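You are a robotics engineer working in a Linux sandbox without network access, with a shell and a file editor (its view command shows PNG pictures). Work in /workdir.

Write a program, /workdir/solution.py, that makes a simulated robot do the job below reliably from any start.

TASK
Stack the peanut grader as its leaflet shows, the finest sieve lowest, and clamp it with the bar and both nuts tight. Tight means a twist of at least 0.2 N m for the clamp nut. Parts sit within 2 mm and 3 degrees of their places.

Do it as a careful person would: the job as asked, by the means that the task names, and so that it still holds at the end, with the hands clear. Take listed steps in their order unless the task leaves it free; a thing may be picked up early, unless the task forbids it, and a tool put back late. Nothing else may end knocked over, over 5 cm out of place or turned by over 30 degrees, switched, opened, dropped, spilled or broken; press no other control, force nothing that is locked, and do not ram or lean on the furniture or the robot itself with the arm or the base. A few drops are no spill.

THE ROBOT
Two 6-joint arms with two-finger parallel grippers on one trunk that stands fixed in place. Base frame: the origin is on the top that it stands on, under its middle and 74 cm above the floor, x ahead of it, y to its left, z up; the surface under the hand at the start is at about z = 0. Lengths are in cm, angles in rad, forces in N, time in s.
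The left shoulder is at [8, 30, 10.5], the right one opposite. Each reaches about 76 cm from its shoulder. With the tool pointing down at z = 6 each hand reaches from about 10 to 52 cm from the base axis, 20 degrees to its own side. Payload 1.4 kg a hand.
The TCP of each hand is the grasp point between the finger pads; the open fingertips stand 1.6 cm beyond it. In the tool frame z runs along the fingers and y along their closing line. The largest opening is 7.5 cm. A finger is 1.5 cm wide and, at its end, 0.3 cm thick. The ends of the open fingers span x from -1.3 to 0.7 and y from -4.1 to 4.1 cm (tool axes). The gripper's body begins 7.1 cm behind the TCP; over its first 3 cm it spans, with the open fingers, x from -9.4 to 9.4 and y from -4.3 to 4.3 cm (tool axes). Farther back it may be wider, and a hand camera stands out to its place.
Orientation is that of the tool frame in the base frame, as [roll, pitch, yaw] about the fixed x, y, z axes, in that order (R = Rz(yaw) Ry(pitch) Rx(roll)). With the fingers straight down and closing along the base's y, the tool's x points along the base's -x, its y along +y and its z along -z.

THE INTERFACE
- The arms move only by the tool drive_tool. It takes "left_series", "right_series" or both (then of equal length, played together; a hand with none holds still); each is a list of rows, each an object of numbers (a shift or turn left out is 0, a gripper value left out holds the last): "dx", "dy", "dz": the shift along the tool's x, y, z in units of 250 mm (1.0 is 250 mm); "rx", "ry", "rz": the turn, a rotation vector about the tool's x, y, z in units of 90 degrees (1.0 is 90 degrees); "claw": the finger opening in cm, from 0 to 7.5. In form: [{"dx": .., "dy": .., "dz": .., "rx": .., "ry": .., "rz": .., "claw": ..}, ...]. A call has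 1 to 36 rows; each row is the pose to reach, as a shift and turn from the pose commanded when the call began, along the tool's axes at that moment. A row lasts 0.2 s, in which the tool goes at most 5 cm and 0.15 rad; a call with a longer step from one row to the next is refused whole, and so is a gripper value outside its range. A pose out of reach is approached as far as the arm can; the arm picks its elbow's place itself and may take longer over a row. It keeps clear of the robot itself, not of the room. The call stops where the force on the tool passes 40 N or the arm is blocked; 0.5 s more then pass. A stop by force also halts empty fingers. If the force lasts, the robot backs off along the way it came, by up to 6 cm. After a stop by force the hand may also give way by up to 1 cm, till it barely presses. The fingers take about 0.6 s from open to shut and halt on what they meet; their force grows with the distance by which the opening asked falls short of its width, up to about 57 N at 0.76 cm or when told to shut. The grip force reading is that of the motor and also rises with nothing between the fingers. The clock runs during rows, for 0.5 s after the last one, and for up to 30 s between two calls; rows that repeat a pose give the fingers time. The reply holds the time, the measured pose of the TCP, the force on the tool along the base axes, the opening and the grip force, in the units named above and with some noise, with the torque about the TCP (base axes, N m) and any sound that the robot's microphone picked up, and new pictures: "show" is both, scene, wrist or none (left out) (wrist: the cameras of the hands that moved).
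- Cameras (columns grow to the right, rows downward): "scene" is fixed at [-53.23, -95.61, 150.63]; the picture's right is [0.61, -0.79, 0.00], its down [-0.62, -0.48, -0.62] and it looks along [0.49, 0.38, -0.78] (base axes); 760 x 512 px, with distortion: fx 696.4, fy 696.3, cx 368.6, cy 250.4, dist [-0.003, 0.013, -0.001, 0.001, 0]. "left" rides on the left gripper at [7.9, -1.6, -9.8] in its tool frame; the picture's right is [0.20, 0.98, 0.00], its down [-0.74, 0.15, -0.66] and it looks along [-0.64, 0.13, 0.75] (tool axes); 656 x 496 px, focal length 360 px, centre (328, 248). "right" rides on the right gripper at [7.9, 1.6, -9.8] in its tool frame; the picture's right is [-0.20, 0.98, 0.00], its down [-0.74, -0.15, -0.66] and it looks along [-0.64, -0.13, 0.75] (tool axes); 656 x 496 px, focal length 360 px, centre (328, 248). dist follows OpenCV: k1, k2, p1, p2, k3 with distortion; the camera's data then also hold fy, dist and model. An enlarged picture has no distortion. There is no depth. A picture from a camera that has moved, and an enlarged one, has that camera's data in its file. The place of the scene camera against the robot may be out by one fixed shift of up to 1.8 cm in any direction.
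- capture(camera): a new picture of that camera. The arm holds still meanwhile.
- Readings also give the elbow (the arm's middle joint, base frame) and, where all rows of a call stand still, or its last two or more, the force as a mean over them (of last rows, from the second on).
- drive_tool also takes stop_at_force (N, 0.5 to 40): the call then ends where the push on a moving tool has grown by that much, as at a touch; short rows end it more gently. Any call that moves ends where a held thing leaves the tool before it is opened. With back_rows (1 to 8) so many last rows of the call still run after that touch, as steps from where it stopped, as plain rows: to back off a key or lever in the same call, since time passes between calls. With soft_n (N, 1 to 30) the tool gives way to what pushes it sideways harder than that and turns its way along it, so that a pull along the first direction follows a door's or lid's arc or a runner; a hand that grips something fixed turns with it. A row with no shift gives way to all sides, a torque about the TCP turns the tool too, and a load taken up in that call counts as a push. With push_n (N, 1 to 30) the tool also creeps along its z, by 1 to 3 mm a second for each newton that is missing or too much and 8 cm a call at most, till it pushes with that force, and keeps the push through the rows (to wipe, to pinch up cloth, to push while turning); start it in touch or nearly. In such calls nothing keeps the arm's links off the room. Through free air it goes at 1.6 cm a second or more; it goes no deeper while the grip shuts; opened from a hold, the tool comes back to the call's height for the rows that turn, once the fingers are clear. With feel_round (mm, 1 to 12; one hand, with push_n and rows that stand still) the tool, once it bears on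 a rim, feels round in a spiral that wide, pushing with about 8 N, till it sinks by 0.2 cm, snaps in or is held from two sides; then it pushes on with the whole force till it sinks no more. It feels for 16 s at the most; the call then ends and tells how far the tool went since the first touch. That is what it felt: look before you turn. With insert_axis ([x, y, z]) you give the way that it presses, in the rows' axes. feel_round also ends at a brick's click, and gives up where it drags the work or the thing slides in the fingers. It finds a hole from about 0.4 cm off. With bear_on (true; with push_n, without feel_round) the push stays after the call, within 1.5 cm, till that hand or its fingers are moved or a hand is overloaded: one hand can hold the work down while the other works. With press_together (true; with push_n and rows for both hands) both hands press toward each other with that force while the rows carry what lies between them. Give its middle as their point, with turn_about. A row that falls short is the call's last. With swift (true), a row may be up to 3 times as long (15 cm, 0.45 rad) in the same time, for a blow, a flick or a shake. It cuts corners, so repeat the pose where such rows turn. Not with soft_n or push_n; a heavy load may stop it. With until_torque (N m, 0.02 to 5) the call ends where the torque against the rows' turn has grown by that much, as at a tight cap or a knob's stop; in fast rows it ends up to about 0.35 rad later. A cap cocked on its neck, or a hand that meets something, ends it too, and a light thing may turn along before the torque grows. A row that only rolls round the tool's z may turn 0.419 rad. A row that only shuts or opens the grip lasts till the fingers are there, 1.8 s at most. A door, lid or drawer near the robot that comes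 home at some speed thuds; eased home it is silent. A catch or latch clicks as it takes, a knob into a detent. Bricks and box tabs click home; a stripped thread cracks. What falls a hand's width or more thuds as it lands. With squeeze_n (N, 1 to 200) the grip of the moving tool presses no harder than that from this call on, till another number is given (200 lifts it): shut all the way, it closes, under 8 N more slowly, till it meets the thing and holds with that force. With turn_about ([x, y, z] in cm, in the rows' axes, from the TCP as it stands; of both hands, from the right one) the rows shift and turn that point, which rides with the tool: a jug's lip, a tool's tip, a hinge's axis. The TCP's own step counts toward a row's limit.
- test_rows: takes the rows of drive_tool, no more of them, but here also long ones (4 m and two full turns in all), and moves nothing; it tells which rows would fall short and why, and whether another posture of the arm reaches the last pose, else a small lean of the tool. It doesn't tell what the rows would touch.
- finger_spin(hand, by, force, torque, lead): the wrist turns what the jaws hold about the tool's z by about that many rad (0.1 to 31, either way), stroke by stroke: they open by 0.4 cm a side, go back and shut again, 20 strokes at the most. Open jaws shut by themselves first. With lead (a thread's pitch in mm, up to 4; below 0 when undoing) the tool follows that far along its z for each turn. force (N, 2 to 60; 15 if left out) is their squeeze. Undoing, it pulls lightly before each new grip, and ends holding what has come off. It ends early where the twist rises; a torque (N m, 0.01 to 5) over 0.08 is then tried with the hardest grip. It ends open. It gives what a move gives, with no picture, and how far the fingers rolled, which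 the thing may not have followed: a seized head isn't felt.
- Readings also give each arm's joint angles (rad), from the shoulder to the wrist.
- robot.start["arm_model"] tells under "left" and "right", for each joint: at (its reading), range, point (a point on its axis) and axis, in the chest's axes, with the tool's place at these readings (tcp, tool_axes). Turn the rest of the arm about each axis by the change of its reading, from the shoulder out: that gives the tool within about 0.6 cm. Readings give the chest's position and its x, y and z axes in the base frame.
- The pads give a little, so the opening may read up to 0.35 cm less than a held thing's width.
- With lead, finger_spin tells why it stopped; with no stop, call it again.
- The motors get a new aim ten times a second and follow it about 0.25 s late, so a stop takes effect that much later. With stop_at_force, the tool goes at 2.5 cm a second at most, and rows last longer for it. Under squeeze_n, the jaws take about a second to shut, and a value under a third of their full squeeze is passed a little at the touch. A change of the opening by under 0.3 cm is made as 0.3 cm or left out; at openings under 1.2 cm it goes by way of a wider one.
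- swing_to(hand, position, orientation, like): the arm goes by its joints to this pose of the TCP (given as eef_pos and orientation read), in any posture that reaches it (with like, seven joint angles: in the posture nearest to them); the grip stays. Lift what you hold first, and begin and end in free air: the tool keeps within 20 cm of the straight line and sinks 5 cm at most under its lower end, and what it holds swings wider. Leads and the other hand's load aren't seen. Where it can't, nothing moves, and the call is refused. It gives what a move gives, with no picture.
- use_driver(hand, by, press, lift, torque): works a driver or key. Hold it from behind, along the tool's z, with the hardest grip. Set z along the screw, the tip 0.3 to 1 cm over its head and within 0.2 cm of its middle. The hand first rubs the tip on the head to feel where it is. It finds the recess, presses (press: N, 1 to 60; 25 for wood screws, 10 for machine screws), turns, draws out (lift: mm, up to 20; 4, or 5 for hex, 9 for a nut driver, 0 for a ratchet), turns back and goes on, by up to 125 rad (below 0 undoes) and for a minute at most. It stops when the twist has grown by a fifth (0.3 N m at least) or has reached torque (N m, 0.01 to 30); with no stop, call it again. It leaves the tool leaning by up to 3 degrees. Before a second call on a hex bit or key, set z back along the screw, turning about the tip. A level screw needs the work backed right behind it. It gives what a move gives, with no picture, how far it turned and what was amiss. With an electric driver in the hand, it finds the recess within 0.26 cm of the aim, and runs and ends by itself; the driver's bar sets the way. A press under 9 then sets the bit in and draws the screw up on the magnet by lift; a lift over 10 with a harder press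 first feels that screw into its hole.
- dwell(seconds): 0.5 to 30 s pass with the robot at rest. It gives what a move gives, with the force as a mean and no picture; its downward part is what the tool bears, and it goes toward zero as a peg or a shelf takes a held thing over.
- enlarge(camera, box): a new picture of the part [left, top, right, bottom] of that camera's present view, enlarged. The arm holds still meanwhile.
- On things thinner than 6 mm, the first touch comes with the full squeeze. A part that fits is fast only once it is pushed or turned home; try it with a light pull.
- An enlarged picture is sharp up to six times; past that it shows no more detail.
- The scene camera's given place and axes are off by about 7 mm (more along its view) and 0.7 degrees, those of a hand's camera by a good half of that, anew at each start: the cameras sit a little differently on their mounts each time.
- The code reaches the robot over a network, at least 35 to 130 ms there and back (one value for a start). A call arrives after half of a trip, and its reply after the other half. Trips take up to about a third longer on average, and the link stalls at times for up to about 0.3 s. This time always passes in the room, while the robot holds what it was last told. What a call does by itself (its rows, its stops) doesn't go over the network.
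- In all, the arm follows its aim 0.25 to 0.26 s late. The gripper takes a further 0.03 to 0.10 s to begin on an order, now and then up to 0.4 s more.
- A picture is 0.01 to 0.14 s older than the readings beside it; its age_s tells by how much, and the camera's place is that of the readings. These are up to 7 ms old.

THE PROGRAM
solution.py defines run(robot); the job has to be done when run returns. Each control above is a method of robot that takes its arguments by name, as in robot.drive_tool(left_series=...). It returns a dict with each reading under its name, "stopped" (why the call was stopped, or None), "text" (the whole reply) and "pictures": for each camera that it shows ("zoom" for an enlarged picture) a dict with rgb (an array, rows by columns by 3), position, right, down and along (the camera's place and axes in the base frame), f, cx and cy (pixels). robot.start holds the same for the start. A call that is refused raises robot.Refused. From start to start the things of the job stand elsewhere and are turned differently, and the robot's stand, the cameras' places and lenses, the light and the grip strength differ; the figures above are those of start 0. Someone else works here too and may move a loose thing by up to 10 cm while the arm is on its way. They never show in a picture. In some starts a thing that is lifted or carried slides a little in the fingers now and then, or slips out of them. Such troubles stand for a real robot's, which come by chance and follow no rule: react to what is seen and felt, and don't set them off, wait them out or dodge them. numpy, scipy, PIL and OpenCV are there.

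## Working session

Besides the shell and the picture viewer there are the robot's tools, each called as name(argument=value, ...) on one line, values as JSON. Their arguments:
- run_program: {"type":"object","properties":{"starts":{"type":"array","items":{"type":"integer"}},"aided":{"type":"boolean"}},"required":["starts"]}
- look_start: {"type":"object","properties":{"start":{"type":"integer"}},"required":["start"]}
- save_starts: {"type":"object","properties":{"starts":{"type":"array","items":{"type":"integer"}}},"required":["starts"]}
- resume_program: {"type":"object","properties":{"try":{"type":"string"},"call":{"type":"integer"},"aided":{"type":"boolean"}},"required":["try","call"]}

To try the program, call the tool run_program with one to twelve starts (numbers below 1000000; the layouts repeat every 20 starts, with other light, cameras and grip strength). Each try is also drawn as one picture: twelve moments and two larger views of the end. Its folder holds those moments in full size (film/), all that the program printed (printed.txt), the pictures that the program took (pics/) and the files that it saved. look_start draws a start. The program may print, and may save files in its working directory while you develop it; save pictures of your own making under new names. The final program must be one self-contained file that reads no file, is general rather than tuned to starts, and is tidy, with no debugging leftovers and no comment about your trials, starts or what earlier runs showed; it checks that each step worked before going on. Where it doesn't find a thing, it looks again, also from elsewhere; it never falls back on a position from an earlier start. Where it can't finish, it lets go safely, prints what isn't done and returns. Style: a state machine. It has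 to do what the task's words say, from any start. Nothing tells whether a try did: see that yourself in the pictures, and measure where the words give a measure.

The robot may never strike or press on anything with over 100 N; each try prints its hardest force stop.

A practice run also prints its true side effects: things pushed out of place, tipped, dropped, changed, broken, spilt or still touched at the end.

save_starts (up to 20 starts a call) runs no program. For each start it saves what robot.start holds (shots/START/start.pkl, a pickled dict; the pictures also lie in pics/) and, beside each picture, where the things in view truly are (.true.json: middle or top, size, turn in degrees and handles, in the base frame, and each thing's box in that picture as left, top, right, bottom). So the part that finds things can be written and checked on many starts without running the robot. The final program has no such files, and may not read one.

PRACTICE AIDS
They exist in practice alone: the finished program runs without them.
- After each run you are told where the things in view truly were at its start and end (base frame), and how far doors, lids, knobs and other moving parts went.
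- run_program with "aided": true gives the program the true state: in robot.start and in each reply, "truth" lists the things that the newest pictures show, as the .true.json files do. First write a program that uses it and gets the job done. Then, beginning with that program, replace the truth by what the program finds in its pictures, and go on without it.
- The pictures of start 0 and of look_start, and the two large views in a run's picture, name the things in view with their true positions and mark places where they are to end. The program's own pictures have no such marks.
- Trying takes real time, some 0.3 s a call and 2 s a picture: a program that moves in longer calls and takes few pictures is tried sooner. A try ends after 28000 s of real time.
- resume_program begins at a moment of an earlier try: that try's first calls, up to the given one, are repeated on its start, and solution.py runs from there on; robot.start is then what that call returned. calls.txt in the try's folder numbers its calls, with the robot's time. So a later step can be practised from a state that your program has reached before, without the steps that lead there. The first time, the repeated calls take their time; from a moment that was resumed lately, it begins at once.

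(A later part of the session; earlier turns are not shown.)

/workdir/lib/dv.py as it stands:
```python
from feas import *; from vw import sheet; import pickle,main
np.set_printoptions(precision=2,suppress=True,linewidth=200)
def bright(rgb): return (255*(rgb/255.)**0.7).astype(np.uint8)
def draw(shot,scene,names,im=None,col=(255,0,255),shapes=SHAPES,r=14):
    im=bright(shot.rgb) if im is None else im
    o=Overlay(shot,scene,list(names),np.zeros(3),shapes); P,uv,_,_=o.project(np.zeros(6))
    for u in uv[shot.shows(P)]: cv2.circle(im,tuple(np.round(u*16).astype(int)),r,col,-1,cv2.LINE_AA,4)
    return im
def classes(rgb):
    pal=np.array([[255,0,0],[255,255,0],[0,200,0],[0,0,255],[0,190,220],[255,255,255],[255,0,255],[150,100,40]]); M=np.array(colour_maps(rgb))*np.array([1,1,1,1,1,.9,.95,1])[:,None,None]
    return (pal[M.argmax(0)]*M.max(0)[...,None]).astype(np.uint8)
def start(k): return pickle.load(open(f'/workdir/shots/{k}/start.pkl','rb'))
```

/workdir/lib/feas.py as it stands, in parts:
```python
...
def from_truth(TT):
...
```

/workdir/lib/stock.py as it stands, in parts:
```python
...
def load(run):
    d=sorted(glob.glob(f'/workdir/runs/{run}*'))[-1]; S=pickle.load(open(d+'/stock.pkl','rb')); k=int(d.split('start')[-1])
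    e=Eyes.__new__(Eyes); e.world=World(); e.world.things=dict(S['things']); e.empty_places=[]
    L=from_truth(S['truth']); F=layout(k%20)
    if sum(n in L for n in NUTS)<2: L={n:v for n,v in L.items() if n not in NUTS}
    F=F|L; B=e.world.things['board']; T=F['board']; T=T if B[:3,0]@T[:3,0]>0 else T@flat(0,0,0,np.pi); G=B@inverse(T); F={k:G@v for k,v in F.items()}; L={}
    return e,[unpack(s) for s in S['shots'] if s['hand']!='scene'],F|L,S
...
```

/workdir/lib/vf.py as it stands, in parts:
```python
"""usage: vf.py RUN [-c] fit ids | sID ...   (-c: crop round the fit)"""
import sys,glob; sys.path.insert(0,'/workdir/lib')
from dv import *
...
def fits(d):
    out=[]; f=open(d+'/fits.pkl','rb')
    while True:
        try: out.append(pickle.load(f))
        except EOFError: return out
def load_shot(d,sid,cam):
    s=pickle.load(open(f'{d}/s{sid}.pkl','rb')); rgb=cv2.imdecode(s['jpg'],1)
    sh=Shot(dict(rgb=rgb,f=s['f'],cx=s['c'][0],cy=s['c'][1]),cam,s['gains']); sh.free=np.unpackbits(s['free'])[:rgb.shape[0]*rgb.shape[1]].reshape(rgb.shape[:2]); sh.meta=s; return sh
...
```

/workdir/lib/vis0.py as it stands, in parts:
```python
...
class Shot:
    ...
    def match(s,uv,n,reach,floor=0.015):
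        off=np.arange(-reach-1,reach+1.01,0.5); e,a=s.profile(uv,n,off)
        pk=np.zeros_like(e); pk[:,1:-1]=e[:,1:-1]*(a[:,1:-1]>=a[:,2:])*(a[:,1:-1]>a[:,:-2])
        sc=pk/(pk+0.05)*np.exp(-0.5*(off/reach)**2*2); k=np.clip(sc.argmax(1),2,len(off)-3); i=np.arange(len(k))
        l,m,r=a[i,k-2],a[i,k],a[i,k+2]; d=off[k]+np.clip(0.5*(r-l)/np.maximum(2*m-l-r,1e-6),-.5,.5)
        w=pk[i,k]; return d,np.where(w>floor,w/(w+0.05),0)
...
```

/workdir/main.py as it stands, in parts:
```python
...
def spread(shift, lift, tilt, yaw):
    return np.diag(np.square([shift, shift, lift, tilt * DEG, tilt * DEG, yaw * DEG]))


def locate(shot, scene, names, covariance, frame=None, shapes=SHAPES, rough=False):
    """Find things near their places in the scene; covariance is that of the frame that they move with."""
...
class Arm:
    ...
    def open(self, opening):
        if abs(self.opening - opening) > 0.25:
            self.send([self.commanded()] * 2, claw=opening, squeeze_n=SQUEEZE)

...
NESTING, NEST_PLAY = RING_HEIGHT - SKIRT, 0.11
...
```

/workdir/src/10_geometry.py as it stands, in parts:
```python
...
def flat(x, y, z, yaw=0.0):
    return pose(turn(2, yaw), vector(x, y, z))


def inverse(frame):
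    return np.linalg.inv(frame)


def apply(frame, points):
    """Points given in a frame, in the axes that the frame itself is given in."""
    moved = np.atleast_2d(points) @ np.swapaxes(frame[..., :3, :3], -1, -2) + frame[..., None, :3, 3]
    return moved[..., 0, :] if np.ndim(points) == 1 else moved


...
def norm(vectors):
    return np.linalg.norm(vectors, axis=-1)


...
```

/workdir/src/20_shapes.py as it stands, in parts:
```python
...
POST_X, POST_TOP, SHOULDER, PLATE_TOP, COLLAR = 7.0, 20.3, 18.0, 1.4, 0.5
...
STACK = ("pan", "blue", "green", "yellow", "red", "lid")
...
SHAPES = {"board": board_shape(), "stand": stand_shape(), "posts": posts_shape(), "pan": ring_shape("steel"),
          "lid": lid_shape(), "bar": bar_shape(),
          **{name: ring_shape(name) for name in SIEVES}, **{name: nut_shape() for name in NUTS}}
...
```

```bash
cd /workdir && for r in runs/04[0256]*; do echo -n "${r:5} "; grep -h "^END" $r/printed.txt | cut -c1-150 | sed 's/  */ /g'; echo; done | grep -v "^$" | cut -c1-170; for r in runs/04[56]*; do echo $r; grep -v "^        " $r/log.txt | grep "placed\|^centre\|^release" | grep -v "nut\|bar\|release" | sed 's/  */ /g; s/tilt [0-9.]*//g; s/placed \[[0-9]*\]//; s/ t=.*//' | tr '\n' '|' | cut -c1-700; echo; done
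```

```text
040_start60 END pan [0.1 0. 1.4] blu [0.1 0. 4.2] gre [0.1 0. 6.9] yel [ 0.1 -0.1 9.7] red [ 0.1 0. 12.4] lid [ 0.1 0. 15.2] bar [-0.1 0.1 18. ] fir [-26
040_start62 END pan [0.1 0. 1.4] blu [0.2 0. 4.2] gre [0.2 0.1 6.9] yel [0.1 0.1 9.7] red [ 0.1 0.1 12.4] lid [ 0. 0.1 15.2] bar [-0.1 0.1 18. ] fir [17.3 
040_start70 END pan [-0.1 0.01 1.4 ] blu [-0.11 -0.09 4.2 ] gre [-0.1 0.01 6.9 ] yel [-0.1 0.01 9.7 ] red [-0. 0. 12.4] lid [-0. 0. 15.2] bar [-0.
040_start78 END pan [-0.1 0. 1.4] blu [-0.1 -0.1 4.2] gre [-0.1 0. 6.9] yel [-0.1 -0.1 9.7] red [-0.1 0. 12.4] lid [-0.1 0. 15.2] bar [-0.1 -0.1 18. ]
040_start83 END pan [0.07 0.07 1.4 ] blu [0.07 0.07 4.2 ] gre [0.07 0.07 6.9 ] yel [0. 0. 9.7] red [-0.07 -0.07 12.4 ] lid [-0.07 -0.07 15.2 ] bar [ 0.07 0.07 
040_start86 END pan [0. 0. 1.4] blu [-36.19 3.77 -0.18] gre [ 0.11 -0.09 6.9 ] yel [ 0.01 -0.1 4.2 ] red [-31.56 -22.12 -0. ] lid [ 39.42 -12.45 0. ]
040_start87 END pan [ 0.1 -0.1 1.4] blu [ 0.1 -0.1 4.2] gre [ 0.1 -0.2 6.9] yel [ 0.1 -0.2 9.7] red [ 0. -0.1 12.4] lid [ 0. -0.1 15.2] bar [ 0. 0. 18.] fi
042_start104 END pan [0. 0. 1.4] blu [0. 0.1 4.2] gre [0. 0. 6.9] yel [0. 0. 9.7] red [-0. -0.1 12.4] lid [-0. -0.1 15.2] bar [ 0. 0. 18.] fir [-7. 0. 
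042_start105 END pan [-0.1 0.02 1.4 ] blu [-0.11 -0.08 4.2 ] gre [-0.11 -0.08 6.9 ] yel [-0.13 -0.18 9.7 ] red [-0.03 -0.2 12.4 ] lid [-0.05 -0.3 15.2 ] ba
042_start109 END pan [-0. 0. 1.4] blu [ 9.74 27.56 -0. ] gre [ 4.52 -27.5 -0. ] yel [-9.01 25.48 -0. ] red [-8.9 41.73 -0. ] lid [-16.2 -25.69 0. ]
042_start112 END pan [-0. -0.1 1.4] blu [-0. -0.1 4.2] gre [-0. -0.2 6.9] yel [-0. -0.2 9.7] red [-0.11 -0.3 12.4 ] lid [-0.11 -0.3 15.2 ] bar [-0. -0.1
042_start113 END pan [-0.1 -0.01 1.4 ] blu [-0.2 -0.01 4.2 ] gre [-0.2 -0.01 6.9 ] yel [-0.1 -0.01 9.7 ] red [-0.1 -0.01 12.4 ] lid [-0.1 -0.01 15.2 ] ba
042_start117 END pan [0. 0. 1.4] blu [0. 0. 4.2] gre [0.04 0.09 6.9 ] yel [0.04 0.09 9.7 ] red [ 0.04 0.09 12.4 ] lid [ 0. 0. 15.2] bar [ 0. 0. 18.] fir [
042_start126 END pan [-0.1 -0.01 1.4 ] blu [-0.09 -0.11 4.2 ] gre [-0.09 -0.11 6.9 ] yel [ 0.01 -0.1 9.7 ] red [ 0.01 -0.1 12.4 ] lid [-0.1 -0.01 15.2 ] ba
045_start109 END pan [-0. 0. 1.4] blu [-0. 0. 4.2] gre [-0.1 0.01 6.9 ] yel [-0.09 0.11 9.7 ] red [-0.19 0.12 12.4 ] lid [-0.19 0.12 15.2 ] bar [-0.
045_start140 END pan [ 0. -0.1 1.4] blu [ 0. -0.1 4.2] gre [ 0. -0.1 6.9] yel [-0.1 -0.1 9.7] red [-0. 0. 12.4] lid [-0. 0. 15.2] bar [-0.1 -0. 18. ]
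045_start142 END pan [0. 0. 1.4] blu [ 0. -0.1 4.2] gre [0. 0. 6.9] yel [0. 0. 9.7] red [ 0. 0. 12.4] lid [ 0. 0. 15.2] bar [ 0. 0. 18.] fir [ 7. 
045_start143 END pan [-0.08 0.07 1.4 ] blu [-0.08 0.07 4.2 ] gre [-0.08 0.07 6.9 ] yel [ 0. -0. 9.7] red [-0.14 -0.01 12.4 ] lid [-0.14 -0.01 15.2 ] bar [
045_start147 END pan [0.1 0. 1.4] blu [0. 0. 4.2] gre [0. 0. 6.9] yel [ 0. -0.1 9.7] red [ 0. -0.1 12.4] lid [ 0. -0.2 15.2] bar [ 0. -0.1 18. ] fir [-7.
045_start151 END pan [0. 0. 1.4] blu [-0.1 0. 4.2] gre [-0.1 0. 6.9] yel [0. 0. 9.7] red [-0. -0.1 12.4] lid [-0. -0.1 15.2] bar [-0.1 0. 18. ] fir [
045_start154 END pan [0. 0. 1.4] blu [0.1 0. 4.2] gre [0.1 0. 6.9] yel [0. 0. 9.7] red [-0. 0.1 12.4] lid [-0.1 -0. 15.2] bar [-0.1 -0. 18. ] fir [ 7. 
046_start129 END pan [ 0.09 -0.11 1.5 ] blu [ 0.19 -0.12 4.2 ] gre [ 0.28 -0.23 7. ] yel [ 0.38 -0.23 9.7 ] red [ 0.38 -0.23 12.5 ] lid [ 0.47 -0.34 15.2 ] ba
046_start133 END pan [0. 0. 1.4] blu [0.09 0.11 4.2 ] gre [0.09 0.11 6.9 ] yel [0.09 0.11 9.7 ] red [ 0.1 0.01 12.4 ] lid [ 0.1 0.01 15.2 ] bar [ 0.1 0.01 
046_start148 END blu [ 0. -0.1 4.2] gre [0. 0. 6.9] yel [ 0. -0.1 9.7] red [ 0. 0. 12.4] lid [ 0. -0.1 15.2] bar [ 0. 0. 18.] fir [-7. -0.02 19.2 ] se
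046_start150 END pan [0. 0. 1.4] blu [ 0.1 -0.01 4.2 ] gre [ 0.1 -0.01 6.9 ] yel [ 0.2 -0.02 9.7 ] red [ 0.3 -0.04 12.4 ] lid [ 0.4 -0.05 15.2 ] bar [ 0.
046_start155 END pan [ 0.08 -0.06 1.4 ] blu [ 0.01 -0.14 4.2 ] gre [ 0.01 -0.14 6.9 ] yel [ 0.01 -0.14 9.7 ] red [ 0.01 -0.14 12.4 ] lid [ 0.01 -0.14 15.2 ] ba
046_start156 END pan [0.1 0.1 1.4] blu [0.1 0.1 4.2] gre [ 0.2 -0. 6.9] yel [ 0.2 -0. 9.7] red [ 0.1 -0.1 12.4] lid [-0. 0. 15.2] bar [ 0.1 -0.1 18. ] fir [
046_start159 END pan [-0. -0.1 1.4] blu [-0. -0.1 4.2] gre [-0. -0.1 6.9] yel [-0. -0.1 9.7] red [ 0.1 -0.1 12.4] lid [ 0.1 0. 15.2] bar [ 0. 0. 18.] fi
runs/045_start109
  pan [ 0.06 -0. 1.43]  TRUE [ 0.1 -0.01 1.35] |centre blue [121]|  blue [-0.07 0.07 4.12]  TRUE [-0.09 0.11 4.15] |  green [0.11 0.02 6.86]  TRUE [ 0.1 -0.01 6.85] |centre yellow [190]|  yellow [0.09 0.04 9.58]  TRUE [-0. 0. 9.65] |centre red [228]|  red [-0.05 -0.03 12.15]  TRUE [-0.19 0.12 12.35] |  lid [-0.13 -0.06 15.05]  TRUE [-0.11 -0.09 15.15] |

runs/045_start140
  pan [-0.03 0.12 1.4 ]  TRUE [ 0. -0.1 1.35] |  blue [-0.06 -0.08 4.07]  TRUE [-0. 0. 4.15] |  green [ 0.03 -0.07 6.84]  TRUE [-0. 0. 6.85] |centre yellow [181]|  yellow [-0.03 0.06 9.57]  TRUE [-0.1 -0.1 9.65] |  red [-0. -0.14 12.32]  TRUE [-0. 0. 12.35] |  lid [ 0. -0.01 15.08]  TRUE [-0.1 -0. 15.15] |

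runs/045_start142
  pan [-0.05 -0.06 1.4 ]  TRUE [0. 0. 1.35] |  blue [ 0.04 -0.14 4.1 ]  TRUE [-0.1 0.1 4.15] |centre green [146]|  green [0.08 0.04 6.82]  TRUE [ 0. -0.1 6.85] |  yellow [ 0.07 -0.08 9.59]  TRUE [-0.1 0. 9.65] |  red [ 0.04 -0.03 12.39]  TRUE [ 0. 0. 12.35] |  lid [-0.02 0.03 15.06]  TRUE [ 0. 0. 15.15] |

runs/045_start143
  pan [ 0.03 -0.06 1.44]  TRUE [-0.01 0.14 1.35] |  blue [-0.02 0.14 4.19]  TRUE [-0.01 0.14 4.15] |centre green [142]|  green [0.16 0.16 6.88]  TRUE [0.21 0.08 6.85] |  green [0.2 0.15 6.87]  TRUE [0.21 0.08 6.85] |centre green [189]|  green [0.13 0.03 6.85]  TRUE [0.14 0.01 6.85] |centre yellow [259]|  yellow [0.21 0.16 9.63]  TRUE [0.21 0.08 9.65] |  yellow [0.12 0.12 9.66]  TRUE [0.21 0.08 9.65] |centre yellow [305]|  yellow [ 0.25 0.4 10. ]  TRUE [0.07 0.06 9.96] |  yellow [0.32 0.4 9.94]  TRUE [0.07 0.06 9.96] |centre yellow [386]|  yellow [-0.01 0.27 9.69]  TRUE [0.13 0.29 9.65] |  yellow [-0.01 0.28 9.66]  TRUE [0.13 0.29 9.65] |centre yellow [426]|  yellow [ 0.08 -0.01 9.64]  TRUE [

runs/045_start147
  pan [ 0.08 -0.03 1.37]  TRUE [0. 0. 1.35] |centre blue [119]|  blue [-0.09 -0.07 4.09]  TRUE [0.1 0. 4.15] |centre green [164]|  green [-0.14 -0.07 6.85]  TRUE [0.1 0. 6.85] |centre yellow [197]|  yellow [ 0.11 -0.03 9.67]  TRUE [-0.1 -0. 9.65] |  red [ 0.01 -0.07 12.34]  TRUE [ 0. 0. 12.35] |centre lid [279]|  lid [-0.01 0.15 15.07]  TRUE [ 0. -0.2 15.15] |

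runs/045_start151
  pan [-0.01 0.06 1.39]  TRUE [0. 0.1 1.35] |centre blue [140]|  blue [ 0.02 -0.01 4.08]  TRUE [-0.1 0. 4.15] |  green [-0.05 0.05 6.81]  TRUE [-0.1 0.1 6.85] |  yellow [-0.09 0.09 9.6 ]  TRUE [-0.1 0.1 9.65] |  red [ 0.02 0.13 12.3 ]  TRUE [ 0. 0.1 12.35] |centre lid [263]|  lid [ 0.08 -0.09 15.07]  TRUE [ 0. 0. 15.15] |

runs/045_start154
  pan [-0.04 0.02 1.43]  TRUE [0. 0. 1.35] |centre blue [119]|  blue [ 0.06 -0.03 4.11]  TRUE [0.1 0. 4.15] |  green [ 0.08 -0.01 6.82]  TRUE [0.1 0. 6.85] |centre yellow [194]|  yellow [ 0.01 -0.05 9.58]  TRUE [0. 0. 9.65] |  red [ 0.04 -0.09 12.29]  TRUE [ 0.1 0. 12.35] |  lid [-0.07 -0.06 15.02]  TRUE [-0.1 -0. 15.15] |

runs/046_start129
  pan [ 0.07 -0.08 1.44]  TRUE [ 0.1 -0.01 1.35] |centre blue [118]|  blue [0.13 0.07 4.01]  TRUE [-0. 0. 4.15] |centre green [148]|  green [-0.02 -0.05 6.81]  TRUE [-0.11 -0.09 6.85] |centre yellow [192]|  yellow [ 0.05 -0.07 9.59]  TRUE [-0.01 -0.1 9.65] |centre red [225]|  red [ 0.04 -0.07 12.17]  TRUE [-0.19 0.12 12.35] |  lid [ 0.16 0.23 15.1 ]  TRUE [ 0.23 0.28 15.15] |  lid [ 0.23 0.25 15.06]  TRUE [ 0.23 0.28 15.15] |centre lid [318]|  lid [ 0.04 0.09 15.06]  TRUE [ 0.01 0.1 15.15] |

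runs/046_start133
  pan [0.02 0.01 1.46]  TRUE [0. 0. 1.35] |centre blue [109]|  blue [-0.03 0.06 4.12]  TRUE [-0.11 0.09 4.15] |centre green [141]|  green [0.26 0.12 6.83]  TRUE [0.19 0.12 6.85] |  green [0.21 0.06 6.89]  TRUE [0.19 0.12 6.85] |  green [0.09 0.1 6.86]  TRUE [-0.01 0.1 6.85] |centre yellow [215]|  yellow [0.03 0.03 9.65]  TRUE [0. 0. 9.65] |  red [ 0.12 -0.09 12.34]  TRUE [ 0. 0. 12.35] |centre lid [287]|  lid [-0.01 -0.2 15.09]  TRUE [ 0.01 -0.1 15.15] |  lid [ 0.01 -0.12 15.09]  TRUE [ 0.01 -0.1 15.15] |

runs/046_start148
  pan [-0.05 0.09 1.47]  TRUE [0.1 0. 1.35] |centre blue [116]|  blue [-0.03 -0.01 4.06]  TRUE [ 0. -0.1 4.15] |  green [ 0.24 -0.09 6.83]  TRUE [-0.1 -0. 6.85] |  green [ 0.18 -0.1 6.81]  TRUE [-0.1 -0. 6.85] |  green [-0.05 -0.09 6.82]  TRUE [0. 0. 6.85] |  yellow [ 0.01 -0.15 9.6 ]  TRUE [-0. 0.1 9.65] |  red [-0.05 -0.16 12.3 ]  TRUE [ 0.1 0. 12.35] |  red [-0.07 -0.08 12.35]  TRUE [ 0.1 0. 12.35] |centre lid [278]|  lid [ 0.06 0. 15.06]  TRUE [ 0. 0. 15.15] |

runs/046_start150
  pan [-0.04 -0.03 1.34]  TRUE [-0. 0. 1.35] |centre blue [113]|  blue [0.01 0.06 4.09]  TRUE [-0.11 -0.09 4.15] |centre green [156]|  green [ 0.1 -0.04 6.82]  TRUE [-0.01 -0.1 6.85] |centre yellow [200]|  yellow [-0.01 -0.14 9.62]  TRUE [0.01 0.1 9.65] |centre red [244]|  red [ 0.09 -0.03 12.33]  TRUE [-0.11 -0.09 12.35] |centre lid [287]|  lid [ 0.04 0.1 15.04]  TRUE [-0.02 -0.2 15.15] |

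runs/046_start155
  pan [-0.02 -0.01 1.41]  TRUE [0. 0. 1.35] |  blue [ 0.11 -0.02 4.13]  TRUE [ 0.08 -0.06 4.15] |centre green [163]|  green [ 0.08 -0.05 6.78]  TRUE [ 0.01 -0.14 6.85] |  yellow [0.06 0.1 9.57]  TRUE [0. 0. 9.65] |centre red [228]|  red [-0.04 -0.09 12.33]  TRUE [ 0.01 -0.14 12.35] |  lid [-0.06 -0.1 15.09]  TRUE [ 0.01 -0.14 15.15] |

runs/046_start156
  pan [-0.11 -0.05 1.42]  TRUE [-0. -0.1 1.35] |  blue [ 0.09 -0.03 4.1 ]  TRUE [ 0.1 -0.1 4.15] |centre green [146]|  green [-0.12 -0.02 6.84]  TRUE [-0. 0. 6.85] |centre yellow [197]|  yellow [-0.06 0.12 9.61]  TRUE [0. 0.1 9.65] |  red [ 0.07 0.21 12.32]  TRUE [ 0. 0.1 12.35] |  red [-0.01 0.24 12.27]  TRUE [ 0. 0.1 12.35] |centre red [267]|  red [-0. 0.31 12.29]  TRUE [ 0.1 0.1 12.35] |  red [ 0.07 0.25 12.33]  TRUE [ 0.1 0.1 12.35] |centre red [311]|  red [-0.04 0.22 12.29]  TRUE [ 0.1 0.1 12.35] |  red [ 0.06 0.16 12.37]  TRUE [ 0.1 0.1 12.35] |  red [ 0.03 0.29 12.3 ]  TRUE [ 0.1 0.1 12.35] |  red [ 0.08 0.25 12.32]  TRUE [ 0.1 0.1 12.35] |  red [-0.07 0.36 12.29]  TRUE [ 0. 0.2 12.35

runs/046_start159
  pan [0.04 0.06 1.39]  TRUE [-0. -0.1 1.35] |centre blue [119]|  blue [0.08 0.04 4.07]  TRUE [-0. -0.1 4.15] |centre green [152]|  green [0.03 0.02 6.83]  TRUE [-0. -0.1 6.85] |  yellow [0.06 0.02 9.59]  TRUE [-0. -0.1 9.65] |  red [ 0.03 0.05 12.35]  TRUE [-0. -0.1 12.35] |  lid [-0.08 0.01 15.09]  TRUE [ 0.1 0. 15.15] |
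```

View /workdir/runs/049_start213/film.png

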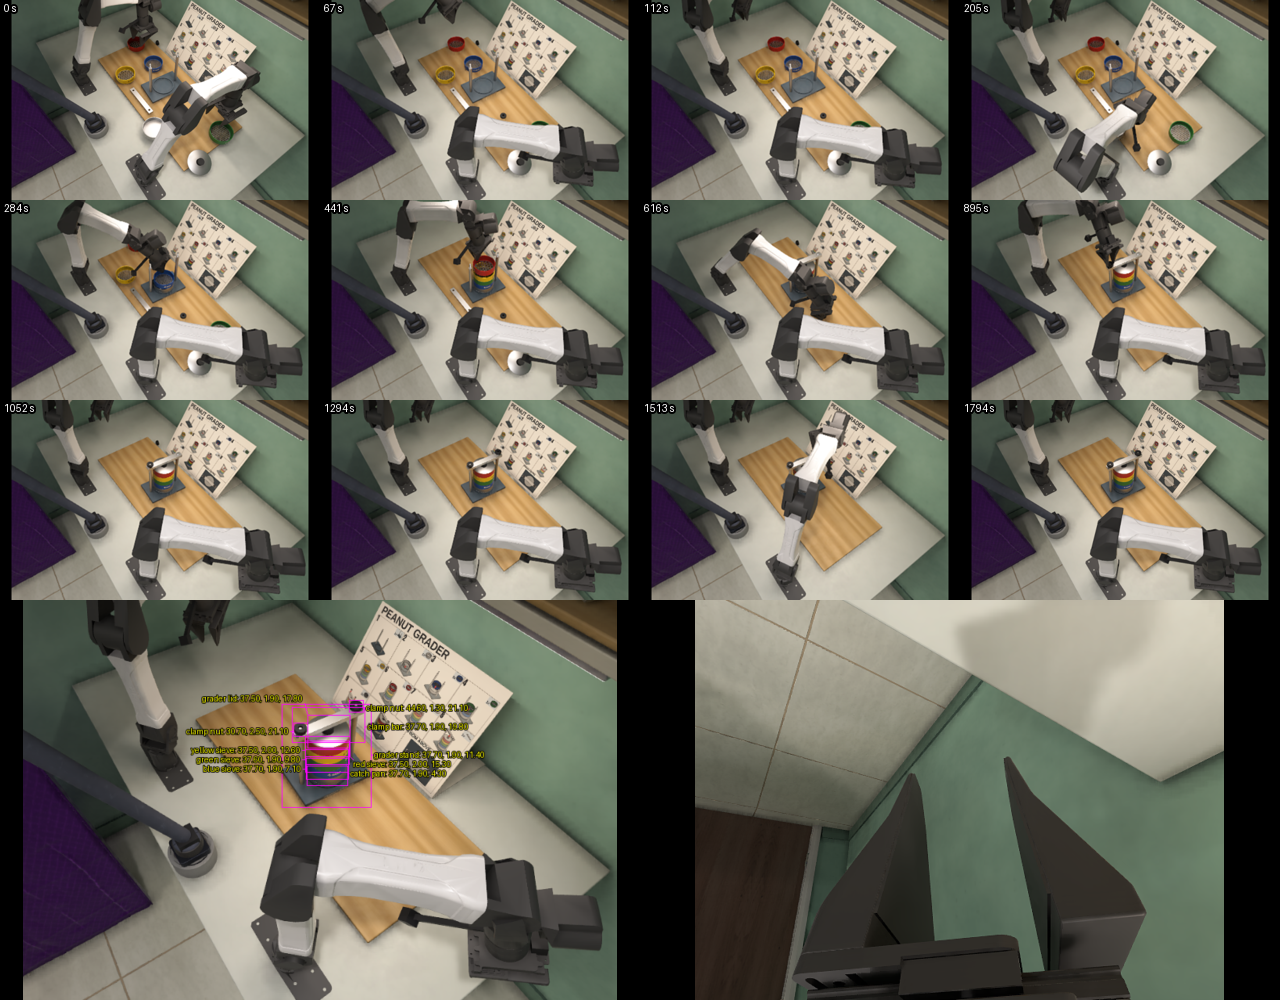

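```bash
cd /workdir && cat > lib/bayes.py <<'EOF'
import numpy as np,sys,re
rng=np.random.default_rng(0)
def chain(n,sig,rho=0.5):
    x=np.zeros((n,6,2)); prev=np.zeros((n,2))
    for k in range(6):
        want=rho*prev+sig*rng.normal(size=(n,2))*np.sqrt(1-rho**2*(k>0)); d=want-prev; r=np.linalg.norm(d,axis=1,keepdims=True)
        prev=x[:,k]=prev+d*np.minimum(1,(0.14 if k==0 else 0.11)/r)
    return x
def parse(line):
    P={}
    for nm,x,y in re.findall(r'(grader stand|catch pan|\w+ sieve|grader lid|clamp nut) middle \[([-\d.]+), ([-\d.]+)',line): P.setdefault(nm,[]).append([float(x),float(y)])
    parts=np.array([P[k][0] for k in('catch pan','blue sieve','green sieve','yellow sieve','red sieve','grader lid')])
    return np.array(P['grader stand'][0]),parts,np.array(P['clamp nut'])
def posterior(stand,parts,nuts,sig=0.09,n=6_000_000):
    out=[];W=[]
    for _ in range(n//500_000):
        x=chain(500_000,sig); s=stand+rng.uniform(-.05,.05,(len(x),2))
        w=np.prod(np.maximum(0,0.055-np.abs(s-nuts.mean(0))),1)
        ok=(np.abs(s[:,None]+x-parts)<=0.05).all((1,2))&(w>0); out.append(x[ok]); W.append(w[ok])
    return np.concatenate(out),np.concatenate(W)
if __name__=='__main__':
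    for l in open(sys.argv[1]):
        nm,l=l.split(' ',1); x,w=posterior(*parse(l)); r=np.linalg.norm(x,axis=2); m=r.max(1)
        print(nm,len(w),'mean offsets',np.average(r,0,w).round(2),'max %.2f P(>0.2) %.2f'%(np.average(m,weights=w),np.average(m>0.2,weights=w)))
    for sig in(0.05,0.06,0.07,0.08,0.09,0.1):
        x=chain(100000,sig); s=rng.uniform(-.05,.05,(len(x),1,2)); d=np.linalg.norm(np.round((s+x)/.1)*.1,axis=2).max(1)
        print(sig,'rounded max .1/.14/.2/.22/more',np.histogram(d,[0,.11,.15,.21,.23,1])[0]/1e5,'P(true>0.2)',(np.linalg.norm(x,axis=2).max(1)>0.2).mean())
EOF
cat > ends049.txt <<'EOF'
209 grader stand middle [43.3, -3.4 catch pan middle [43.3, -3.4 blue sieve middle [43.3, -3.4 green sieve middle [43.3, -3.5 yellow sieve middle [43.4, -3.4 red sieve middle [43.5, -3.5 grader lid middle [43.5, -3.5 clamp nut middle [50.3, -2.8 clamp nut middle [36.4, -4.1
212 grader stand middle [41.6, 6.7 catch pan middle [41.5, 6.8 blue sieve middle [41.5, 6.7 green sieve middle [41.5, 6.7 yellow sieve middle [41.5, 6.7 red sieve middle [41.5, 6.7 grader lid middle [41.5, 6.7 clamp nut middle [48.5, 7.0 clamp nut middle [34.6, 6.5
213 grader stand middle [37.7, 1.9 catch pan middle [37.7, 1.9 blue sieve middle [37.7, 1.9 green sieve middle [37.6, 1.9 yellow sieve middle [37.5, 2.0 red sieve middle [37.5, 2.0 grader lid middle [37.5, 1.9 clamp nut middle [44.6, 1.3 clamp nut middle [30.7, 2.5
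201 grader stand middle [35.4, -6.5 catch pan middle [35.4, -6.4 blue sieve middle [35.5, -6.4 green sieve middle [35.5, -6.4 yellow sieve middle [35.4, -6.4 red sieve middle [35.4, -6.4 grader lid middle [35.5, -6.3 clamp nut middle [42.4, -6.6 clamp nut middle [28.4, -6.3
217 grader stand middle [37.7, 0.1 catch pan middle [37.7, 0.1 blue sieve middle [37.7, 0.0 green sieve middle [37.7, 0.0 yellow sieve middle [37.7, 0.1 red sieve middle [37.7, 0.2 grader lid middle [37.7, 0.2 clamp nut middle [31.2, -2.4 clamp nut middle [44.3, 2.6
210 grader stand middle [43.9, 0.8 catch pan middle [43.9, 0.8 blue sieve middle [43.9, 0.7 green sieve middle [43.9, 0.7 yellow sieve middle [43.9, 0.7 red sieve middle [43.9, 0.7 grader lid middle [44.0, 0.7 clamp nut middle [43.2, 7.8 clamp nut middle [44.6, -6.2
203 grader stand middle [40.2, -14.2 catch pan middle [40.1, -14.2 blue sieve middle [40.1, -14.2 green sieve middle [40.0, -14.2 yellow sieve middle [40.0, -14.2 red sieve middle [40.1, -14.2 grader lid middle [40.1, -14.2 clamp nut middle [44.8, -19.5 clamp nut middle [35.5, -9.0
EOF
time python lib/bayes.py ends049.txt
```

```text
209 4 mean offsets [0.05 0.06 0.06 0.09 0.19 0.19] max 0.20 P(>0.2) 0.41
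212 58 mean offsets [0.11 0.07 0.07 0.07 0.08 0.08] max 0.12 P(>0.2) 0.00
213 3 mean offsets [0.03 0.02 0.08 0.18 0.2  0.16] max 0.21 P(>0.2) 0.72
201 10 mean offsets [0.08 0.1  0.1  0.06 0.08 0.15] max 0.15 P(>0.2) 0.00
217 78 mean offsets [0.05 0.1  0.1  0.04 0.09 0.09] max 0.13 P(>0.2) 0.00
210 90 mean offsets [0.04 0.09 0.09 0.1  0.1  0.12] max 0.14 P(>0.2) 0.01
203 34 mean offsets [0.07 0.07 0.15 0.15 0.08 0.08] max 0.17 P(>0.2) 0.08
0.05 rounded max .1/.14/.2/.22/more [4.3091e-01 4.9717e-01 4.2650e-02 2.9000e-02 2.7000e-04] P(true>0.2) 0.00083
0.06 rounded max .1/.14/.2/.22/more [0.30054 0.53824 0.08773 0.0719  0.00159] P(true>0.2) 0.00802
0.07 rounded max .1/.14/.2/.22/more [0.21099 0.5243  0.12765 0.13025 0.00681] P(true>0.2) 0.03075
0.08 rounded max .1/.14/.2/.22/more [0.15161 0.48743 0.15778 0.18648 0.0167 ] P(true>0.2) 0.06988
0.09 rounded max .1/.14/.2/.22/more [0.11128 0.43662 0.18044 0.24035 0.03131] P(true>0.2) 0.12243
0.1 rounded max .1/.14/.2/.22/more [0.08438 0.39669 0.1886  0.27967 0.05066] P(true>0.2) 0.17811
real	0m24.179s
user	0m21.868s
sys	0m2.236s
```

```bash
cd /workdir && cat > lib/seatm.py <<'EOF'
"""offline: precision of the seat inspection of rings and lid"""
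import sys,re,glob; sys.path.insert(0,'/workdir/lib')
from vf import *
from feas import from_truth
def cases():
    out=[]
    for d in sorted(glob.glob('/workdir/runs/04[256]*')):
        try: L=open(d+'/log.txt').read().split('\n')
        except: continue
        F=None; last={}
        for l in L:
            m_=re.match(r'\s+fit (\d+) s(\d+) (\w+)',l)
            if m_: last[m_[3]]=int(m_[1]); last['any']=int(m_[1])
            m_=re.match(r'\s+placed \[(\d+)\] (pan|blue|green|yellow|red|lid) \[',l)
            if m_:
                F=F or fits(d); n=m_[2]; sid,cam,scene,names,cov,frame,shapes,f=F[last[n]]
                T=from_truth(pickle.load(open(f'{d}/s{sid}.pkl','rb'))['truth'])
                if n in T and 'stand' in T and abs(T[n][2,3]-T['stand'][2,3]-PLATE_TOP-NESTING*STACK.index(n))<0.12:
                    out.append(dict(d=d,n=n,sid=sid,cam=cam,scene=scene,fit=f,true={k:T[k][:2,3]-T['stand'][:2,3] for k in STACK if k in T}))
    return out
def lateral(c,frame,stand=None):
    S=c['scene']['stand'] if stand is None else stand; p=apply(inverse(S),frame[:3,3]); return (S[:3,:3]@(p*[1,1,0]))[:2],p[2]
def fixed(c,sh,S,n,start,shapes=SHAPES):
    ch=S@inverse(c['scene']['stand']); sc={k:ch@v for k,v in c['scene'].items()}
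    p=apply(inverse(c['scene']['stand']),start[:3,3]); g=S@flat(p[0],p[1],PLATE_TOP+NESTING*STACK.index(n))
    cov=spread(0.15,0.003,0.02,0.01); R=np.kron(np.eye(2),S[:3,:3])
    return locate(sh,sc|{n:g},[n],R@cov@R.T,shapes=shapes)
def one(c):
    sh=load_shot(c['d'],c['sid'],c['cam']); n=c['n']; S=c['scene']['stand']
    a,z=lateral(c,c['fit'].frame); f=fixed(c,sh,S,n,c['fit'].frame); b,_=lateral(c,f.frame)
    ray=c['fit'].frame[:3,3]-c['cam'][:3,3]; h=ray[:2]/norm(ray[:2]); B=np.array([h,[-h[1],h[0]]]); t=c['true'][n]
    return np.r_[STACK.index(n),B@(a-t),B@(b-t),z-PLATE_TOP-NESTING*STACK.index(n),np.degrees(np.arcsin(-ray[2]/norm(ray))),norm(ray),f.matched]
if __name__=='__main__':
    from multiprocessing import Pool
    C=cases(); pickle.dump(C,open('/workdir/lib/seat_cases.pkl','wb'))
    with Pool(2) as p: R=np.array(p.map(one,C))
    for k in range(6):
        r=R[R[:,0]==k]; print(STACK[k],len(r),'free mean',r[:,1:3].mean(0),'sd',r[:,1:3].std(0).round(3).tolist(),'| fixed mean',r[:,3:5].mean(0),'sd',r[:,3:5].std(0).round(3).tolist(),'dz %.2f±%.2f elev %.0f dist %.0f m %.2f'%(r[:,5].mean(),r[:,5].std(),*r[:,6:].mean(0)))
    print('rms free',np.sqrt((R[:,1:3]**2).mean(0)).round(3).tolist(),'fixed',np.sqrt((R[:,3:5]**2).mean(0)).round(3).tolist())
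    for c,r in zip(C,R):
        if max(norm(r[1:3]),norm(r[3:5]))>0.17: print(c['d'][-12:],c['n'],c['sid'],r[1:])
EOF
export OMP_NUM_THREADS=1 OPENBLAS_NUM_THREADS=1; time python lib/seatm.py
```

```text
pan 21 free mean [ 0.01 -0.01] sd [0.063, 0.043] | fixed mean [ 0.01 -0.01] sd [0.053, 0.042] dz 0.01±0.04 elev 59 dist 29 m 0.84
blue 22 free mean [0.04 0.01] sd [0.043, 0.067] | fixed mean [0.01 0.  ] sd [0.034, 0.055] dz -0.06±0.04 elev 53 dist 28 m 0.85
green 28 free mean [0.07 0.02] sd [0.061, 0.039] | fixed mean [0.01 0.02] sd [0.059, 0.038] dz -0.07±0.03 elev 49 dist 27 m 0.85
yellow 26 free mean [0.01 0.02] sd [0.066, 0.035] | fixed mean [-0.01  0.02] sd [0.045, 0.035] dz -0.03±0.04 elev 46 dist 27 m 0.83
red 39 free mean [0.12 0.02] sd [0.078, 0.042] | fixed mean [0.03 0.01] sd [0.044, 0.038] dz -0.09±0.05 elev 42 dist 25 m 0.82
lid 24 free mean [-0.01 -0.  ] sd [0.051, 0.042] | fixed mean [-0.12 -0.  ] sd [0.043, 0.042] dz -0.08±0.02 elev 36 dist 25 m 0.85
rms free [0.092, 0.047] fixed [0.068, 0.044]
042_start112 green 65 [-0.14  0.04 -0.22  0.02 -0.11 44.32 29.75  0.86]
042_start113 red 108 [ 0.18  0.01  0.05  0.03 -0.13 42.91 27.16  0.85]
042_start113 red 128 [ 0.14  0.1   0.03  0.09 -0.08 41.4  25.45  0.89]
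045_start109 red 91 [ 0.2  -0.03 -0.    0.02 -0.25 40.25 25.71  0.45]
045_start143 pan 39 [-0.16 -0.12 -0.14 -0.11  0.04 58.13 29.95  0.87]
045_start151 lid 117 [-0.12 -0.   -0.22 -0.   -0.08 37.46 24.78  0.82]
046_start129 blue 53 [-0.02  0.18 -0.    0.08 -0.18 48.53 31.44  0.62]
046_start129 red 94 [ 0.33 -0.01  0.1  -0.07 -0.26 35.37 30.09  0.64]
046_start148 red 101 [ 0.33  0.15  0.02  0.01 -0.24 33.25 25.73  0.7 ]
046_start156 red 106 [ 0.23  0.03  0.14  0.03 -0.11 41.62 23.61  0.82]
046_start156 red 118 [ 0.18 -0.03  0.05 -0.06 -0.11 41.6  25.06  0.76]
046_start156 red 128 [ 0.2   0.01  0.11 -0.01 -0.1  39.76 24.45  0.64]
046_start156 red 139 [ 0.17  0.04  0.04  0.02 -0.11 44.06 23.4   0.75]
046_start156 red 178 [ 0.17  0.02  0.1  -0.01 -0.12 41.68 26.61  0.63]
real	0m19.240s
user	0m32.167s
sys	0m2.492s
```

```bash
cd /workdir && md5sum solution.py main.py final_049.py && ls runs | tail -12 && wc -l src/* && ls lib
```

```text
09cb83ce315d6b5d4c6028aae1421aa9  solution.py
09cb83ce315d6b5d4c6028aae1421aa9  main.py
09cb83ce315d6b5d4c6028aae1421aa9  final_049.py
047_start112
047_start140
047_start147
047_start150
048_start129
049_start201
049_start203
049_start209
049_start210
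049_start212
049_start213
049_start217
    17 src/00_head.py
   214 src/10_geometry.py
   222 src/20_shapes.py
   171 src/30_world.py
   313 src/40_plans.py
   362 src/50_vision.py
   249 src/60_arm.py
   340 src/70_eyes.py
   711 src/80_job.py
     2 src/90_run.py
  2601 total
008_start19.pkl
008_start4.pkl
__pycache__
armv.py
ba.pkl
ba.py
ba2.pkl
ba2.py
ba3.py
ba4.py
barb.py
barc.py
barerr.py
barf.py
barlog.sh
barv.py
bayes.py
bench.py
bench2.py
bench3.py
bench4.py
bench5.py
big.py
brute.py
bv.py
bv2.py
cal.py
calstat.py
cases.pkl
cases032.pkl
colstat.py
colstat2.py
dev.py
dv.py
ed.py
ex.py
feas.py
feas2.py
feas3.py
feas4.py
fing.py
fing2.py
fing3.py
fric.py
fric2.py
fric3.py
held.py
hyst.py
kin.py
lay.py
lean.py
lg.sh
lidtrack.py
look_opt.py
mem.sh
mv.py
nutb.py
nutbias.py
nutflip.py
nutmeas.py
nutr.py
nutstat.py
off.py
refit.py
seat_cases.pkl
seatm.py
show.py
stacktrack.py
stock.py
stock2.py
stock3.py
stock4.py
t_scene.py
unwrap.py
vf.py
vis0.py
vw.py
wtrack.py
zfit.py
zhand.py
zland.py
zmap.py
zpre.py
zshow.py
zv.py
```

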